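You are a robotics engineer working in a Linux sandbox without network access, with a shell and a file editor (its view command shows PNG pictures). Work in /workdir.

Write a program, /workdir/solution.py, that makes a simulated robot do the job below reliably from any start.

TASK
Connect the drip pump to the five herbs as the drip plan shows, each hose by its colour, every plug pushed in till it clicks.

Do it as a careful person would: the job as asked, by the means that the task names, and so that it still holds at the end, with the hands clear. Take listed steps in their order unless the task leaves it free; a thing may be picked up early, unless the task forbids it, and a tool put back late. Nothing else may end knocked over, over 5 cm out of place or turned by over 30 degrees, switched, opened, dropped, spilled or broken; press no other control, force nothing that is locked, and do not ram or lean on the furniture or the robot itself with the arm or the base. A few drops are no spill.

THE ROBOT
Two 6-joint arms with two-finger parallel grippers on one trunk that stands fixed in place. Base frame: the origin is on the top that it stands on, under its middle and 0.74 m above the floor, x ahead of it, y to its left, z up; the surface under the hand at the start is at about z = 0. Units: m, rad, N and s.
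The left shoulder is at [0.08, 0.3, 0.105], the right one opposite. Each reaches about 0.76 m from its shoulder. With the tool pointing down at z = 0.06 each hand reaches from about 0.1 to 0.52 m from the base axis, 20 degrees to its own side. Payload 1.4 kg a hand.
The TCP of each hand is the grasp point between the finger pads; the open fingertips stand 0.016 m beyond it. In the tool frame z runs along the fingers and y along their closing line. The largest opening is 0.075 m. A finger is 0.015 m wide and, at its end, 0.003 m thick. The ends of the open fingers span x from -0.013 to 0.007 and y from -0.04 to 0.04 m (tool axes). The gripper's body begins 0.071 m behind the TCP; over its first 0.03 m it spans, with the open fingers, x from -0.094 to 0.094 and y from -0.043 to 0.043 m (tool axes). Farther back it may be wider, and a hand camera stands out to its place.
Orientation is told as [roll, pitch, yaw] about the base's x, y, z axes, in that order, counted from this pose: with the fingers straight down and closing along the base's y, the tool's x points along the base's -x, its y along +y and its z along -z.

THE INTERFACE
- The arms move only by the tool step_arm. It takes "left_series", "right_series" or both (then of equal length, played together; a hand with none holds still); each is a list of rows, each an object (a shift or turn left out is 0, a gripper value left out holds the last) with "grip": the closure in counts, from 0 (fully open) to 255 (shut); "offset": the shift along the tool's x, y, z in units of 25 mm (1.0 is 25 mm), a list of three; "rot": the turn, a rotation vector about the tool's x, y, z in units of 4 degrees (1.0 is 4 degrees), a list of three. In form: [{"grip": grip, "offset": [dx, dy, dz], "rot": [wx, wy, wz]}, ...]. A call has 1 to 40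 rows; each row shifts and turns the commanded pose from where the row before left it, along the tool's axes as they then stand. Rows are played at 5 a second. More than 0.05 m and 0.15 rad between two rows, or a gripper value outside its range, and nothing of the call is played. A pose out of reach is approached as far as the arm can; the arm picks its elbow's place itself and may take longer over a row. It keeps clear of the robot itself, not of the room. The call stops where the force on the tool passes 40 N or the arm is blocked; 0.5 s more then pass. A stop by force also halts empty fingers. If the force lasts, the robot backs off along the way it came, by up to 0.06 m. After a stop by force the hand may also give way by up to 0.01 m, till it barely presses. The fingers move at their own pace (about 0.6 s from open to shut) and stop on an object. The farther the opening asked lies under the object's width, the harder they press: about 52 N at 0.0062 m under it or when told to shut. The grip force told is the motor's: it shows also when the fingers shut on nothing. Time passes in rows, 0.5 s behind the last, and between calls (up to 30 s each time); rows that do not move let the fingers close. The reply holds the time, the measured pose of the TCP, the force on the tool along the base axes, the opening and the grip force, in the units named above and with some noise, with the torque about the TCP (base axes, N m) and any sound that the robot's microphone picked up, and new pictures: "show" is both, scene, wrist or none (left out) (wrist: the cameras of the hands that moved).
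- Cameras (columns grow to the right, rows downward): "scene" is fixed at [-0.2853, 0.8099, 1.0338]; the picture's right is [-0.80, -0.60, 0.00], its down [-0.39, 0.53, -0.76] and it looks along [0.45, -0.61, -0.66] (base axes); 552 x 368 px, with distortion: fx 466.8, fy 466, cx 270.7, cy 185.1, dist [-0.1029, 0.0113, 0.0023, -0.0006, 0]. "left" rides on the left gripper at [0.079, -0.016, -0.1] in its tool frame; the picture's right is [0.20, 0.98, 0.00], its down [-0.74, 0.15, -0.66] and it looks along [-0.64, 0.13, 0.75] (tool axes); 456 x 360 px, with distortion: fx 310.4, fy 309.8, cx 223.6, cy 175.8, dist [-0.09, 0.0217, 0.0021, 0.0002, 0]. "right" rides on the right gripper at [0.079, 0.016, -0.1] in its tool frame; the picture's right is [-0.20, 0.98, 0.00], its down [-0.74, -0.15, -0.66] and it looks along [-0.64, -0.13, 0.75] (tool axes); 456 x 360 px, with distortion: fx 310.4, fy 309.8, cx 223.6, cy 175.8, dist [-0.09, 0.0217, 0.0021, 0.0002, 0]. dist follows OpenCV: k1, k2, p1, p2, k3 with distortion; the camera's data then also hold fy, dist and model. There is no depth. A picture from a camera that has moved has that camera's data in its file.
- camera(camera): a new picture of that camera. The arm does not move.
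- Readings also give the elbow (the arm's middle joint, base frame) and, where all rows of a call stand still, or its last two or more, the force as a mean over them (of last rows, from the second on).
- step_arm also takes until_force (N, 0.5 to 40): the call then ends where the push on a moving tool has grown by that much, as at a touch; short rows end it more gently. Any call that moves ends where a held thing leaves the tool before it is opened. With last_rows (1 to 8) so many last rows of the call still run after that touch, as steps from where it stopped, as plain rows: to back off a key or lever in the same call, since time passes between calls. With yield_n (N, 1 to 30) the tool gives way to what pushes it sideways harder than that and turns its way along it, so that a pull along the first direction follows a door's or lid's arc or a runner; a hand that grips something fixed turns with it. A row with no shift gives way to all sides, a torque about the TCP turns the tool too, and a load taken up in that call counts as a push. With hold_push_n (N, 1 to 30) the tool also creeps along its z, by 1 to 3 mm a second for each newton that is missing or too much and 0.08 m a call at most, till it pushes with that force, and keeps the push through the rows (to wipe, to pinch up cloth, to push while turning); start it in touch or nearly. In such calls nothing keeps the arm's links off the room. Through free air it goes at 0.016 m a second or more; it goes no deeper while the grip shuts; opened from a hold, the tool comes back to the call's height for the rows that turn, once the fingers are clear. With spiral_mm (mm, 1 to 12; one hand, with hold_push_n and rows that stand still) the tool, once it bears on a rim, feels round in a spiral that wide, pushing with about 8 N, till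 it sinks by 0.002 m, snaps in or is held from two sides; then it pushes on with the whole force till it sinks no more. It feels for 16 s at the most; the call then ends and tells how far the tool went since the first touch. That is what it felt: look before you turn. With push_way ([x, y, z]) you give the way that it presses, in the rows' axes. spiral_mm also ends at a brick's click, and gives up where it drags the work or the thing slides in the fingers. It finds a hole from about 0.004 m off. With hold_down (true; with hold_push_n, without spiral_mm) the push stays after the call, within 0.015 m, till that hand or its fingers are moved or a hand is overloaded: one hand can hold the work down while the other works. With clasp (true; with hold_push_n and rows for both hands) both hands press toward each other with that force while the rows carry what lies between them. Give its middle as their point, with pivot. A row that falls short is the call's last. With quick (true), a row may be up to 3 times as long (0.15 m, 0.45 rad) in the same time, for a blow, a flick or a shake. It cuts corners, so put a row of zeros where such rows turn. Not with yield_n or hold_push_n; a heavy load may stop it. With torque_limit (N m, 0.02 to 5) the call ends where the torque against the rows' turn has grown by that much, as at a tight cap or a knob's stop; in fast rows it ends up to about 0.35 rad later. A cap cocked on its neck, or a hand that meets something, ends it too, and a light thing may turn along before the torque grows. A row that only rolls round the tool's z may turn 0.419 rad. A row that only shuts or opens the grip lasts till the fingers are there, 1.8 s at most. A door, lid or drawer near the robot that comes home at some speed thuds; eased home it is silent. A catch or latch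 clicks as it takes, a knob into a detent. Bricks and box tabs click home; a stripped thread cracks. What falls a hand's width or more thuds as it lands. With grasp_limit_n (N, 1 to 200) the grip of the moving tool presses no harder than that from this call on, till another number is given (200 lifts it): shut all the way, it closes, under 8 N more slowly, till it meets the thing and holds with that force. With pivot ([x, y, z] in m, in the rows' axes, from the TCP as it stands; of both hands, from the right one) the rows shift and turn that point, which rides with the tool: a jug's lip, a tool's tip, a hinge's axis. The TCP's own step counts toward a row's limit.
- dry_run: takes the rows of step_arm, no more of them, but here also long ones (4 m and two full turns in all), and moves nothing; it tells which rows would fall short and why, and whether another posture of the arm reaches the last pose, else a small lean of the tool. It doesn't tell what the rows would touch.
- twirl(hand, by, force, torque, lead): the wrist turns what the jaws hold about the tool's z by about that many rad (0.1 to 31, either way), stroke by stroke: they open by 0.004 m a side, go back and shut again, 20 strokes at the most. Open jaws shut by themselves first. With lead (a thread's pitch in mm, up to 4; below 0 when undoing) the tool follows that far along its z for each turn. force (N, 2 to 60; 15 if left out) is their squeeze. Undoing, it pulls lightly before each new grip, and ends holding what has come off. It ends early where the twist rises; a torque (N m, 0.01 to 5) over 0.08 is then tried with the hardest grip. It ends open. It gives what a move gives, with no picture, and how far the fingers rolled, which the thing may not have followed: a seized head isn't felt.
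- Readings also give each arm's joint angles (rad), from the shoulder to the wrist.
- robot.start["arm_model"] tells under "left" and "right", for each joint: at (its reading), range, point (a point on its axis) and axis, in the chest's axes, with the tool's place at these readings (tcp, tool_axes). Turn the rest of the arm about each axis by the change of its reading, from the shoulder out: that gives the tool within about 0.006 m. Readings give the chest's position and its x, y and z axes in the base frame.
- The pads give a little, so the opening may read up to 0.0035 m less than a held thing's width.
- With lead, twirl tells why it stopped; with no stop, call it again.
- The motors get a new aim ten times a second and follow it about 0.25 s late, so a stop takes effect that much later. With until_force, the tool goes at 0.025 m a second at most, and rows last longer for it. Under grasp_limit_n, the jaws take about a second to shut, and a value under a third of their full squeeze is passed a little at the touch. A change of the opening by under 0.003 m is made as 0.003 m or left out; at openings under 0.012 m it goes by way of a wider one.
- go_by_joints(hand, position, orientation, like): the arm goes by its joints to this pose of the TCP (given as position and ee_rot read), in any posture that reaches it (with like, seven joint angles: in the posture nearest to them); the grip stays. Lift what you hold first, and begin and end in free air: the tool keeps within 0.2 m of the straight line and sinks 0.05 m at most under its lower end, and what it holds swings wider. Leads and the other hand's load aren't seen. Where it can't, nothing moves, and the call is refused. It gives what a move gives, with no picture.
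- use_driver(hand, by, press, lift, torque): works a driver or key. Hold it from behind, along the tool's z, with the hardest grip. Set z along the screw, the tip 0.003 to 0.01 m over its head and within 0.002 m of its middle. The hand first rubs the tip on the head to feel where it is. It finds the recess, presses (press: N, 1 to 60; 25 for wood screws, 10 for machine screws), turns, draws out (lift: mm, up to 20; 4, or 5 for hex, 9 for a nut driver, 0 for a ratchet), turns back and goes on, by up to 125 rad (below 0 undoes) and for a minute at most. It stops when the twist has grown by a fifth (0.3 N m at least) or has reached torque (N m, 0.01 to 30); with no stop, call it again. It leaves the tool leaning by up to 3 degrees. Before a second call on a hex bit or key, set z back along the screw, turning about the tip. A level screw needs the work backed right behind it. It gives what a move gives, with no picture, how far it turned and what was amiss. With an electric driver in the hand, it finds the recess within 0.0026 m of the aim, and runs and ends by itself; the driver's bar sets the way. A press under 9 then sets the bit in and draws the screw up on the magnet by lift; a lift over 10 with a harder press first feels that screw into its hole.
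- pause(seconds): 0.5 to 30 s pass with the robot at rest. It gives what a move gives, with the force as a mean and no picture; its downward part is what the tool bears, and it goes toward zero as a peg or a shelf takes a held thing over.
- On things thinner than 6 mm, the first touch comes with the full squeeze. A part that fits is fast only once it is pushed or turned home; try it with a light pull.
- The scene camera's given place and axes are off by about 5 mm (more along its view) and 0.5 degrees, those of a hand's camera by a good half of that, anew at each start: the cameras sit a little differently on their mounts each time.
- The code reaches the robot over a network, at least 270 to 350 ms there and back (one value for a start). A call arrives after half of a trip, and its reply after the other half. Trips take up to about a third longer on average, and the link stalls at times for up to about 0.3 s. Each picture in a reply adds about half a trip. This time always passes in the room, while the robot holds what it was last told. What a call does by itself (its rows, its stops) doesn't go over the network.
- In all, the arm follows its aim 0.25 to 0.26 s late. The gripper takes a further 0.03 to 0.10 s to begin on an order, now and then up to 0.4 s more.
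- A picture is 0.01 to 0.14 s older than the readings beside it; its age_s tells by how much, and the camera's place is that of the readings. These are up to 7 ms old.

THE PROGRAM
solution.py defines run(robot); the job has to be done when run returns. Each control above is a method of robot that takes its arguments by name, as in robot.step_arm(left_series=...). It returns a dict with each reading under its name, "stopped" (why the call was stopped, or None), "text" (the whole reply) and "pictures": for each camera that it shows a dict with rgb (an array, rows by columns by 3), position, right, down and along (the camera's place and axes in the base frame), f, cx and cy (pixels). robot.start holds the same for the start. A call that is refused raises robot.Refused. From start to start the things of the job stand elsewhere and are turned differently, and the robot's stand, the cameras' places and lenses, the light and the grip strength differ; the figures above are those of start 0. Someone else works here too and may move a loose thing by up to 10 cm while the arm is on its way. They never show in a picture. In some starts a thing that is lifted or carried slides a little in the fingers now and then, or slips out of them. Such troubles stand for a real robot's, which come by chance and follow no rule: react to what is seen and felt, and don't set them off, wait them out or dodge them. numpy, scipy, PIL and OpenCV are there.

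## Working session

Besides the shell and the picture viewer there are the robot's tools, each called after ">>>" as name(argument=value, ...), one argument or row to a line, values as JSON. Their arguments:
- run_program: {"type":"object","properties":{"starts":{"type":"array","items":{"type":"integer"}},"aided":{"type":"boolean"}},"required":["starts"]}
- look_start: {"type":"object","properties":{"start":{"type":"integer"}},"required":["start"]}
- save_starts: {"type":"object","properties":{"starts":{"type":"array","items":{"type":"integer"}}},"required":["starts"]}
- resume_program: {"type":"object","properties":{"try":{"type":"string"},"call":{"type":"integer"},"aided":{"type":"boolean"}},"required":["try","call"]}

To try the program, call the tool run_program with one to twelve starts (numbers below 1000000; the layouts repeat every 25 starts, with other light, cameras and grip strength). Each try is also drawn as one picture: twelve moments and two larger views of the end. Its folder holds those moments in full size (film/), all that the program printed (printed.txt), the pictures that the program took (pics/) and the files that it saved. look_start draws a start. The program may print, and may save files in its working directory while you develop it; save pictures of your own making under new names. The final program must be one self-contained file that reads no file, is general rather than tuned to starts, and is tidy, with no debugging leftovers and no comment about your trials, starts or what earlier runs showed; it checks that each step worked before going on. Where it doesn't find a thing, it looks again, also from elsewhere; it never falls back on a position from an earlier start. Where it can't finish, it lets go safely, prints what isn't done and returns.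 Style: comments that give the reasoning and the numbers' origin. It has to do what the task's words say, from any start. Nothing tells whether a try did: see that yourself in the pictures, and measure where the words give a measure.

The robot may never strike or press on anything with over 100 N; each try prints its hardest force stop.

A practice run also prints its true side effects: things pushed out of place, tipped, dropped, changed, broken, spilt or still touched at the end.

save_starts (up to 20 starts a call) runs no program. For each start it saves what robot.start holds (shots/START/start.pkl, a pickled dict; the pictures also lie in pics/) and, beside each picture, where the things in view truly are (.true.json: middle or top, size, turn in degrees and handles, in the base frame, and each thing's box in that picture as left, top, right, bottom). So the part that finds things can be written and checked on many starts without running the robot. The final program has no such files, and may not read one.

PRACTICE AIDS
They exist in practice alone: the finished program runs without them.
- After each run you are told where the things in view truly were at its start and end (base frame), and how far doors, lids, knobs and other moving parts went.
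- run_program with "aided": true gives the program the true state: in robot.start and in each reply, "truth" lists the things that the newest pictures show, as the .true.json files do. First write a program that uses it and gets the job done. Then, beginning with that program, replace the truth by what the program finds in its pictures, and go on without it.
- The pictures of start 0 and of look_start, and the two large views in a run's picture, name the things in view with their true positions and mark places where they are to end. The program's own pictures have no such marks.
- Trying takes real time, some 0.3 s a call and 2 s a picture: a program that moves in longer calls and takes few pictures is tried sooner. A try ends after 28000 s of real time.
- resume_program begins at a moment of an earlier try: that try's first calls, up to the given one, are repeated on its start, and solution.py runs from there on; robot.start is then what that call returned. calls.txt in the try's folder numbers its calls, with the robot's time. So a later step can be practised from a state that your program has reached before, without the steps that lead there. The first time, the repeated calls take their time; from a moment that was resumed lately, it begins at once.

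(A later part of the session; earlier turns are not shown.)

>>> run_program(
  starts=[52,54,57,64,71,73,56,69,50,58,61,65],
  aided=true,
)

```text
start 52: the program ran to its end; ended at 2330 s after 1336 calls; force stops 1, the hardest at 45 N; side effects: none; picture: runs/028_start52/film.png
truly, at the start (base frame, m): blue hose middle [0.381, 0.121, 0.004]; blue plug middle [0.346, 0.353, 0.008], turned 40.0 degrees; blue plug middle [0.422, -0.11, 0.008], turned 56.0 degrees; yellow hose middle [0.159, -0.002, 0.004]; yellow plug middle [0.149, -0.236, 0.008], turned 47.0 degrees; red hose middle [0.324, -0.058, 0.011]; red plug middle [0.319, 0.176, 0.008], turned -173.0 degrees; red plug middle [0.304, -0.29, 0.01], turned -20.0 degrees; white hose middle [0.302, 0.01, 0.007]; white plug middle [0.256, 0.24, 0.008], turned 5.0 degrees; white plug middle [0.371, -0.214, 0.008], turned -158.0 degrees; green hose middle [0.299, 0.022, 0.004]; green plug middle [0.32, 0.255, 0.008], turned 17.0 degrees
truly, at the end (base frame, m): blue hose middle [0.32, 0.23, 0.036]; blue plug middle [0.419, 0.38, 0.05], turned -90.0 degrees; blue plug middle [0.418, 0.08, 0.05], turned -89.0 degrees; yellow hose middle [0.362, -0.089, 0.046]; yellow plug middle [0.419, 0.04, 0.05], turned 90.0 degrees; red hose middle [0.317, 0.136, 0.029]; red plug middle [0.419, 0.28, 0.05], turned -88.0 degrees; red plug middle [0.419, 0.0, 0.05], turned -91.0 degrees; white hose middle [0.306, 0.068, 0.041]; white plug middle [0.417, -0.04, 0.049], turned -90.0 degrees; green hose middle [0.351, -0.127, 0.036]; green plug middle [0.418, -0.08, 0.05], turned 87.0 degrees; green plug middle [0.418, -0.279, 0.05], turned 169.0 degrees
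clicked [0, 1, 2, 3, 4, 5, 6, 7, 8, 9] seated [0, 1, 2, 3, 4, 5, 6, 7, 8, 9] t 2330

start 54: the program ran to its end; ended at 980 s after 495 calls; force stops 0; side effects: none; picture: runs/028_start54/film.png
truly, at the start (base frame, m): blue hose middle [0.309, -0.167, 0.006]; blue plug middle [0.188, 0.025, 0.013], turned 25.0 degrees; blue plug middle [0.35, -0.391, 0.008], turned 124.0 degrees; yellow hose middle [0.182, 0.065, 0.004]; yellow plug middle [0.172, 0.299, 0.008], turned 65.0 degrees; yellow plug middle [0.187, -0.17, 0.008], turned 97.0 degrees; red hose middle [0.374, 0.001, 0.004]; red plug middle [0.384, 0.235, 0.008], turned 108.0 degrees; red plug middle [0.365, -0.234, 0.008], turned 17.0 degrees; white hose middle [0.208, -0.089, 0.004]; white plug middle [0.217, 0.145, 0.008], turned 24.0 degrees; white plug middle [0.198, -0.324, 0.008], turned 13.0 degrees; green hose middle [0.268, -0.091, 0.004]; green plug middle [0.277, -0.323, 0.008], turned 94.0 degrees
truly, at the end (base frame, m): blue hose middle [0.322, 0.179, 0.028]; blue plug middle [0.419, 0.33, 0.05], turned -88.0 degrees; blue plug middle [0.419, 0.03, 0.05], turned -90.0 degrees; yellow hose middle [0.308, -0.12, 0.03]; yellow plug middle [0.419, -0.01, 0.05], turned -36.0 degrees; yellow plug middle [0.418, -0.23, 0.05], turned -72.0 degrees; red hose middle [0.32, 0.091, 0.026]; red plug middle [0.418, 0.23, 0.05], turned -7.0 degrees; red plug middle [0.419, -0.05, 0.05], turned -125.0 degrees; white hose middle [0.308, 0.018, 0.027]; white plug middle [0.419, 0.13, 0.05], turned 79.0 degrees; white plug middle [0.419, -0.09, 0.05], turned -179.0 degrees; green hose middle [0.305, -0.231, 0.025]; green plug middle [0.419, -0.13, 0.05], turned 40.0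 degrees; green plug middle [0.419, -0.33, 0.05], turned 154.0 degrees
clicked [0, 1, 2, 3, 4, 5, 6, 7, 8, 9] seated [0, 1, 2, 3, 4, 5, 6, 7, 8, 9] t 980

start 57: the program ran to its end; ended at 1304 s after 633 calls; force stops 2, the hardest at 40 N; side effects: none; picture: runs/028_start57/film.png
truly, at the start (base frame, m): blue hose middle [0.362, 0.056, 0.004]; blue plug middle [0.345, 0.289, 0.008], turned 40.0 degrees; blue plug middle [0.415, -0.172, 0.008], turned 117.0 degrees; yellow hose middle [0.171, 0.084, 0.004]; yellow plug middle [0.194, 0.317, 0.008], turned 26.0 degrees; yellow plug middle [0.149, -0.15, 0.008], turned 44.0 degrees; red hose middle [0.391, -0.055, 0.007]; red plug middle [0.417, 0.178, 0.008], turned -7.0 degrees; red plug middle [0.357, -0.287, 0.008], turned 172.0 degrees; white hose middle [0.259, -0.078, 0.004]; white plug middle [0.303, -0.308, 0.008], turned 45.0 degrees; green hose middle [0.279, -0.009, 0.004]; green plug middle [0.244, 0.223, 0.008], turned 42.0 degrees; green plug middle [0.335, -0.236, 0.008], turned 101.0 degrees
truly, at the end (base frame, m): blue hose middle [0.322, 0.228, 0.031]; blue plug middle [0.419, 0.38, 0.05], turned -7.0 degrees; yellow hose middle [0.307, -0.069, 0.033]; yellow plug middle [0.419, -0.18, 0.05], turned -144.0 degrees; red hose middle [0.319, 0.14, 0.027]; red plug middle [0.419, 0.28, 0.05], turned 155.0 degrees; white hose middle [0.313, 0.055, 0.026]; white plug middle [0.419, -0.04, 0.05], turned 177.0 degrees; green hose middle [0.315, -0.149, 0.03]; green plug middle [0.419, -0.079, 0.05], turned 30.0 degrees; green plug middle [0.418, -0.279, 0.05], turned 166.0 degrees
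clicked [0, 1, 2, 3, 4, 5, 6, 7, 8, 9] seated [0, 1, 2, 3, 4, 5, 6, 7, 8, 9] t 1304

start 64: the program ran to its end; ended at 1456 s after 741 calls; force stops 1, the hardest at 53 N; side effects: none; picture: runs/028_start64/film.png
truly, at the start (base frame, m): blue hose middle [0.294, -0.106, 0.006]; blue plug middle [0.365, -0.327, 0.008], turned 19.0 degrees; yellow hose middle [0.151, -0.083, 0.004]; yellow plug middle [0.138, 0.151, 0.008], turned 61.0 degrees; yellow plug middle [0.166, -0.317, 0.008], turned 148.0 degrees; red hose middle [0.384, 0.026, 0.023]; red plug middle [0.367, 0.25, 0.008], turned 20.0 degrees; red plug middle [0.468, -0.138, 0.123], turned 112.0 degrees; white hose middle [0.203, -0.004, 0.004]; white plug middle [0.252, 0.225, 0.008], turned 8.0 degrees; white plug middle [0.14, -0.23, 0.008], turned -110.0 degrees; green hose middle [0.349, -0.066, 0.006]; green plug middle [0.388, 0.165, 0.008], turned -7.0 degrees; green plug middle [0.277, -0.289, 0.008], turned 157.0 degrees
truly, at the end (base frame, m): blue hose middle [0.322, 0.229, 0.034]; blue plug middle [0.419, 0.379, 0.05], turned 92.0 degrees; yellow hose middle [0.308, -0.069, 0.033]; yellow plug middle [0.419, 0.04, 0.05], turned 90.0 degrees; yellow plug middle [0.419, -0.18, 0.05], turned 90.0 degrees; red hose middle [0.32, 0.14, 0.027]; red plug middle [0.418, 0.28, 0.05], turned 90.0 degrees; red plug middle [0.419, 0.0, 0.05], turned 91.0 degrees; white hose middle [0.307, 0.068, 0.026]; white plug middle [0.419, -0.04, 0.05], turned -91.0 degrees; green hose middle [0.305, -0.18, 0.026]; green plug middle [0.419, -0.08, 0.05], turned -20.0 degrees; green plug middle [0.419, -0.28, 0.05], turned 176.0 degrees
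clicked [0, 1, 2, 3, 4, 5, 6, 7, 8, 9] seated [0, 1, 2, 3, 4, 5, 6, 7, 8, 9] t 1456

start 71: the program ran to its end; ended at 1475 s after 742 calls; force stops 1, the hardest at 40 N; side effects: none; picture: runs/028_start71/film.png
truly, at the start (base frame, m): blue hose middle [0.268, -0.098, 0.004]; blue plug middle [0.265, 0.137, 0.008], turned 43.0 degrees; blue plug middle [0.271, -0.332, 0.008], turned 40.0 degrees; yellow hose middle [0.188, -0.164, 0.004]; yellow plug middle [0.192, 0.071, 0.008], turned 31.0 degrees; yellow plug middle [0.185, -0.398, 0.008], turned 49.0 degrees; red hose middle [0.332, -0.171, 0.006]; red plug middle [0.419, 0.046, 0.008], turned 159.0 degrees; red plug middle [0.275, -0.398, 0.008], turned -9.0 degrees; white hose middle [0.361, 0.012, 0.004]; white plug middle [0.333, 0.245, 0.008], turned 43.0 degrees; white plug middle [0.389, -0.221, 0.008], turned 30.0 degrees; green hose middle [0.406, -0.132, 0.004]; green plug middle [0.404, -0.367, 0.008], turned 49.0 degrees
truly, at the end (base frame, m): blue hose middle [0.321, 0.128, 0.035]; blue plug middle [0.419, 0.28, 0.05], turned 18.0 degrees; blue plug middle [0.419, -0.02, 0.05], turned -40.0 degrees; yellow hose middle [0.307, -0.168, 0.039]; yellow plug middle [0.419, -0.06, 0.05], turned -84.0 degrees; yellow plug middle [0.419, -0.28, 0.05], turned 42.0 degrees; red hose middle [0.318, 0.04, 0.03]; red plug middle [0.418, 0.18, 0.05], turned -16.0 degrees; red plug middle [0.419, -0.1, 0.05], turned -178.0 degrees; white hose middle [0.308, -0.031, 0.024]; white plug middle [0.419, 0.08, 0.05], turned -37.0 degrees; white plug middle [0.415, -0.141, 0.05], turned -43.0 degrees; green hose middle [0.368, -0.241, 0.055]; green plug middle [0.419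, -0.179, 0.05], turned -74.0 degrees; green plug middle [0.419, -0.38, 0.05], turned 89.0 degrees
clicked [0, 1, 2, 3, 4, 5, 6, 7, 8, 9] seated [0, 1, 2, 3, 4, 5, 6, 7, 8, 9] t 1474

start 73: the program ran to its end; ended at 1371 s after 721 calls; force stops 0; side effects: none; picture: runs/028_start73/film.png
truly, at the start (base frame, m): blue hose middle [0.4, -0.129, 0.007]; blue plug middle [0.42, 0.104, 0.009], turned -172.0 degrees; blue plug middle [0.35, -0.358, 0.008], turned -19.0 degrees; yellow hose middle [0.183, 0.119, 0.004]; yellow plug middle [0.161, -0.114, 0.008], turned 44.0 degrees; red hose middle [0.404, -0.038, 0.005]; red plug middle [0.385, 0.193, 0.01], turned -19.0 degrees; red plug middle [0.363, -0.265, 0.008], turned 163.0 degrees; white hose middle [0.242, -0.117, 0.004]; white plug middle [0.235, 0.118, 0.008], turned 17.0 degrees; white plug middle [0.249, -0.351, 0.008], turned 11.0 degrees; green hose middle [0.345, -0.073, 0.004]; green plug middle [0.319, 0.159, 0.008], turned 24.0 degrees; green plug middle [0.397, -0.301, 0.008], turned 41.0 degrees
truly, at the end (base frame, m): blue hose middle [0.321, 0.231, 0.029]; blue plug middle [0.419, 0.38, 0.05], turned 90.0 degrees; blue plug middle [0.418, 0.081, 0.05], turned 89.0 degrees; yellow hose middle [0.308, -0.069, 0.028]; yellow plug middle [0.418, 0.04, 0.05], turned 12.0 degrees; yellow plug middle [0.419, -0.18, 0.05], turned 133.0 degrees; red hose middle [0.332, 0.127, 0.028]; red plug middle [0.419, 0.28, 0.05], turned -114.0 degrees; red plug middle [0.419, 0.0, 0.05], turned 91.0 degrees; white hose middle [0.308, 0.067, 0.027]; white plug middle [0.419, 0.18, 0.05], turned 26.0 degrees; white plug middle [0.419, -0.04, 0.05], turned -144.0 degrees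; green hose middle [0.305, -0.182, 0.025]; green plug middle [0.419, -0.08, 0.05], turned 76.0 degrees; green plug middle [0.418, -0.28, 0.05], turned 91.0 degrees
clicked [0, 1, 2, 3, 4, 5, 6, 7, 8, 9] seated [0, 1, 2, 3, 4, 5, 6, 7, 8, 9] t 1371

start 56: the program ran to its end; ended at 1070 s after 542 calls; force stops 0; side effects: none; picture: runs/028_start56/film.png
truly, at the start (base frame, m): blue hose middle [0.282, -0.056, 0.004]; blue plug middle [0.292, -0.291, 0.008], turned 41.0 degrees; yellow hose middle [0.159, 0.092, 0.004]; yellow plug middle [0.165, 0.326, 0.008], turned 30.0 degrees; yellow plug middle [0.153, -0.143, 0.008], turned 48.0 degrees; red hose middle [0.378, -0.035, 0.004]; red plug middle [0.365, 0.199, 0.008], turned 167.0 degrees; red plug middle [0.372, -0.269, 0.008], turned 60.0 degrees; white hose middle [0.233, -0.1, 0.004]; white plug middle [0.208, 0.133, 0.008], turned 21.0 degrees; white plug middle [0.257, -0.333, 0.008], turned 15.0 degrees; green hose middle [0.336, 0.073, 0.005]; green plug middle [0.28, 0.299, 0.008], turned 19.0 degrees; green plug middle [0.417, -0.147, 0.009], turned -68.0 degrees
truly, at the end (base frame, m): blue hose middle [0.322, 0.229, 0.03]; blue plug middle [0.419, 0.38, 0.05], turned -39.0 degrees; yellow hose middle [0.307, -0.072, 0.042]; yellow plug middle [0.419, 0.04, 0.05], turned -92.0 degrees; yellow plug middle [0.419, -0.18, 0.05], turned 54.0 degrees; red hose middle [0.32, 0.14, 0.025]; red plug middle [0.419, 0.28, 0.05], turned -7.0 degrees; red plug middle [0.419, 0.0, 0.05], turned 145.0 degrees; white hose middle [0.308, 0.064, 0.029]; white plug middle [0.419, -0.04, 0.05], turned -16.0 degrees; green hose middle [0.334, -0.138, 0.054]; green plug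 middle [0.419, -0.079, 0.05], turned -55.0 degrees; green plug middle [0.419, -0.28, 0.05], turned 116.0 degrees
clicked [0, 1, 2, 3, 4, 5, 6, 7, 8, 9] seated [0, 1, 2, 3, 4, 5, 6, 7, 8, 9] t 1070

start 69: the program ran to its end; ended at 1311 s after 838 calls; force stops 0; side effects: none; picture: runs/028_start69/film.png
truly, at the start (base frame, m): blue hose middle [0.296, 0.247, 0.006]; blue plug middle [0.256, 0.478, 0.008], turned 22.0 degrees; blue plug middle [0.335, 0.015, 0.008], turned -171.0 degrees; yellow hose middle [0.163, 0.08, 0.004]; yellow plug middle [0.136, 0.312, 0.008], turned 39.0 degrees; yellow plug middle [0.191, -0.153, 0.008], turned 57.0 degrees; red hose middle [0.361, 0.102, 0.006]; red plug middle [0.348, 0.335, 0.008], turned 23.0 degrees; white hose middle [0.292, 0.172, 0.004]; white plug middle [0.338, 0.402, 0.008], turned 41.0 degrees; white plug middle [0.228, -0.053, 0.008], turned 24.0 degrees; green hose middle [0.368, 0.014, 0.005]; green plug middle [0.403, 0.245, 0.008], turned -9.0 degrees
truly, at the end (base frame, m): blue hose middle [0.321, 0.329, 0.032]; blue plug middle [0.418, 0.48, 0.05], turned -88.0 degrees; blue plug middle [0.419, 0.18, 0.05], turned -91.0 degrees; yellow hose middle [0.308, 0.03, 0.031]; yellow plug middle [0.419, 0.14, 0.05], turned -115.0 degrees; yellow plug middle [0.419, -0.08, 0.05], turned -170.0 degrees; red hose middle [0.32, 0.24, 0.027]; red plug middle [0.419, 0.38, 0.05], turned 91.0 degrees; red plug middle [0.419, 0.1, 0.05], turned 89.0 degrees; white hose middle [0.316, 0.149, 0.025]; white plug middle [0.419, 0.28, 0.05], turned -3.0 degrees; white plug middle [0.419, 0.059, 0.05], turned -105.0 degrees; green hose middle [0.311, -0.055, 0.029]; green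 plug middle [0.419, 0.02, 0.05], turned -87.0 degrees; green plug middle [0.418, -0.18, 0.05], turned -171.0 degrees
clicked [0, 1, 2, 3, 4, 5, 6, 7, 8, 9] seated [0, 1, 2, 3, 4, 5, 6, 7, 8, 9] t 1310

start 50: the program ran to its end; ended at 1399 s after 766 calls; force stops 0; side effects: none; picture: runs/028_start50/film.png
truly, at the start (base frame, m): blue hose middle [0.397, -0.14, 0.004]; blue plug middle [0.393, 0.094, 0.008], turned 40.0 degrees; blue plug middle [0.401, -0.375, 0.008], turned 39.0 degrees; yellow hose middle [0.17, 0.051, 0.004]; yellow plug middle [0.205, 0.283, 0.008], turned 23.0 degrees; yellow plug middle [0.136, -0.181, 0.008], turned 41.0 degrees; red hose middle [0.372, -0.038, 0.004]; red plug middle [0.364, 0.196, 0.008], turned 111.0 degrees; red plug middle [0.381, -0.272, 0.008], turned 20.0 degrees; white hose middle [0.224, -0.104, 0.004]; white plug middle [0.238, 0.13, 0.008], turned 12.0 degrees; white plug middle [0.211, -0.339, 0.008], turned 6.0 degrees; green hose middle [0.32, -0.032, 0.004]; green plug middle [0.305, 0.202, 0.008], turned 11.0 degrees; green plug middle [0.333, -0.267, 0.008], turned 15.0 degrees
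truly, at the end (base frame, m): blue hose middle [0.322, 0.23, 0.032]; blue plug middle [0.418, 0.379, 0.05], turned -136.0 degrees; blue plug middle [0.419, 0.08, 0.05], turned -37.0 degrees; yellow hose middle [0.308, -0.07, 0.029]; yellow plug middle [0.419, 0.04, 0.05], turned -6.0 degrees; yellow plug middle [0.418, -0.18, 0.05], turned -157.0 degrees; red hose middle [0.32, 0.141, 0.027]; red plug middle [0.419, 0.28, 0.05], turned 90.0 degrees; red plug middle [0.419, 0.0, 0.05], turned 90.0 degrees; white hose middle [0.308, 0.069, 0.027]; white plug middle [0.419, 0.18, 0.05], turned -26.0 degrees; white plug middle [0.419, -0.04, 0.05], turned 179.0 degrees; green hose middle [0.305, -0.181, 0.025]; green plug middle [0.419, -0.08, 0.05], turned -4.0 degrees; green plug middle [0.418, -0.28, 0.05], turned -165.0 degrees
clicked [0, 1, 2, 3, 4, 5, 6, 7, 8, 9] seated [0, 1, 2, 3, 4, 5, 6, 7, 8, 9] t 1399

start 58: the program ran to its end; ended at 213 s after 91 calls; force stops 0; side effects: none; picture: runs/028_start58/film.png
truly, at the start (base frame, m): blue hose middle [0.354, -0.098, 0.004]; blue plug middle [0.346, -0.333, 0.008], turned 37.0 degrees; yellow hose middle [0.238, 0.147, 0.004]; yellow plug middle [0.297, 0.374, 0.008], turned 28.0 degrees; yellow plug middle [0.182, -0.08, 0.008], turned 122.0 degrees; red hose middle [0.405, 0.005, 0.004]; red plug middle [0.405, 0.24, 0.008], turned 109.0 degrees; red plug middle [0.406, -0.229, 0.008], turned 18.0 degrees; white hose middle [0.259, -0.13, 0.006]; white plug middle [0.243, -0.361, 0.008], turned 170.0 degrees; green hose middle [0.27, -0.008, 0.005]; green plug middle [0.3, -0.241, 0.008], turned 26.0 degrees
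truly, at the end (base frame, m): blue hose middle [0.353, -0.098, 0.004]; blue plug middle [0.361, 0.136, 0.008], turned -1.0 degrees; yellow hose middle [0.236, 0.148, 0.004]; yellow plug middle [0.294, 0.375, 0.008], turned -16.0 degrees; yellow plug middle [0.182, -0.081, 0.008], turned -12.0 degrees; red hose middle [0.289, 0.071, 0.008]; red plug middle [0.282, 0.296, 0.008], turned -106.0 degrees; white hose middle [0.259, -0.13, 0.006]; white plug middle [0.334, 0.089, 0.008], turned -32.0 degrees; green hose middle [0.268, -0.006, 0.006]; green plug middle [0.22, 0.224, 0.008], turned -161.0 degrees
clicked [] seated [] t 212

start 61: the program ran to its end; ended at 1850 s after 909 calls; force stops 0; side effects: none; picture: runs/028_start61/film.png
truly, at the start (base frame, m): blue hose middle [0.267, 0.004, 0.004]; blue plug middle [0.263, 0.238, 0.008], turned 40.0 degrees; blue plug middle [0.272, -0.23, 0.008], turned 39.0 degrees; yellow hose middle [0.153, -0.035, 0.004]; yellow plug middle [0.156, 0.199, 0.008], turned 31.0 degrees; yellow plug middle [0.15, -0.27, 0.008], turned 49.0 degrees; red hose middle [0.371, 0.079, 0.004]; red plug middle [0.364, 0.313, 0.008], turned 111.0 degrees; red plug middle [0.379, -0.156, 0.008], turned 19.0 degrees; white hose middle [0.205, 0.116, 0.004]; white plug middle [0.172, 0.349, 0.008], turned 23.0 degrees; green hose middle [0.298, 0.098, 0.004]; green plug middle [0.282, 0.332, 0.008], turned 11.0 degrees; green plug middle [0.312, -0.136, 0.008], turned 16.0 degrees
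truly, at the end (base frame, m): blue hose middle [0.38, 0.245, 0.051]; blue plug middle [0.419, 0.429, 0.05], turned 87.0 degrees; blue plug middle [0.419, 0.13, 0.05], turned -88.0 degrees; yellow hose middle [0.308, -0.02, 0.03]; yellow plug middle [0.418, 0.09, 0.05], turned 90.0 degrees; yellow plug middle [0.418, -0.13, 0.05], turned 90.0 degrees; red hose middle [0.322, 0.186, 0.027]; red plug middle [0.419, 0.33, 0.05], turned 1.0 degrees; red plug middle [0.419, 0.05, 0.05], turned 113.0 degrees; white hose middle [0.309, 0.117, 0.026]; white plug middle [0.419, 0.23, 0.05], turned 149.0 degrees; white plug middle [0.419, 0.01, 0.05], turned 139.0 degrees; green hose middle [0.315, -0.117, 0.023]; green plug middle [0.419, -0.03, 0.05], turned -25.0 degrees; green plug middle [0.418, -0.23, 0.05], turned -171.0 degrees
clicked [0, 1, 2, 3, 4, 5, 6, 7, 8, 9] seated [0, 1, 2, 3, 4, 5, 6, 7, 8, 9] t 1850

start 65: the program ran to its end; ended at 1033 s after 488 calls; force stops 1, the hardest at 40 N; side effects: none; picture: runs/028_start65/film.png
truly, at the start (base frame, m): blue hose middle [0.28, -0.251, 0.004]; blue plug middle [0.288, -0.017, 0.008], turned 43.0 degrees; blue plug middle [0.272, -0.486, 0.008], turned 68.0 degrees; yellow hose middle [0.2, 0.023, 0.004]; yellow plug middle [0.178, -0.211, 0.008], turned 65.0 degrees; red hose middle [0.391, -0.195, 0.004]; red plug middle [0.403, 0.039, 0.008], turned 106.0 degrees; red plug middle [0.38, -0.429, 0.008], turned 15.0 degrees; white hose middle [0.254, -0.182, 0.005]; white plug middle [0.245, 0.052, 0.008], turned 5.0 degrees; white plug middle [0.283, -0.415, 0.008], turned -94.0 degrees; green hose middle [0.35, -0.109, 0.004]; green plug middle [0.379, 0.123, 0.008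], turned 0.0 degrees; green plug middle [0.319, -0.342, 0.008], turned 5.0 degrees
truly, at the end (base frame, m): blue hose middle [0.322, 0.129, 0.03]; blue plug middle [0.419, 0.28, 0.05], turned 41.0 degrees; blue plug middle [0.419, -0.02, 0.05], turned -113.0 degrees; yellow hose middle [0.307, -0.169, 0.033]; yellow plug middle [0.418, -0.06, 0.05], turned 170.0 degrees; yellow plug middle [0.419, -0.28, 0.05], turned -145.0 degrees; red hose middle [0.349, 0.0, 0.039]; red plug middle [0.419, 0.179, 0.05], turned 93.0 degrees; red plug middle [0.419, -0.101, 0.049], turned 139.0 degrees; white hose middle [0.309, -0.029, 0.03]; white plug middle [0.419, -0.14, 0.05], turned 90.0 degrees; green hose middle [0.321, -0.246, 0.025]; green plug middle [0.419, -0.179, 0.05], turned 71.0 degrees; green plug middle [0.419, -0.379, 0.05], turned 153.0 degrees
clicked [0, 1, 2, 3, 4, 5, 6, 7, 8, 9] seated [0, 1, 2, 3, 4, 5, 6, 7, 8, 9] t 1032
```

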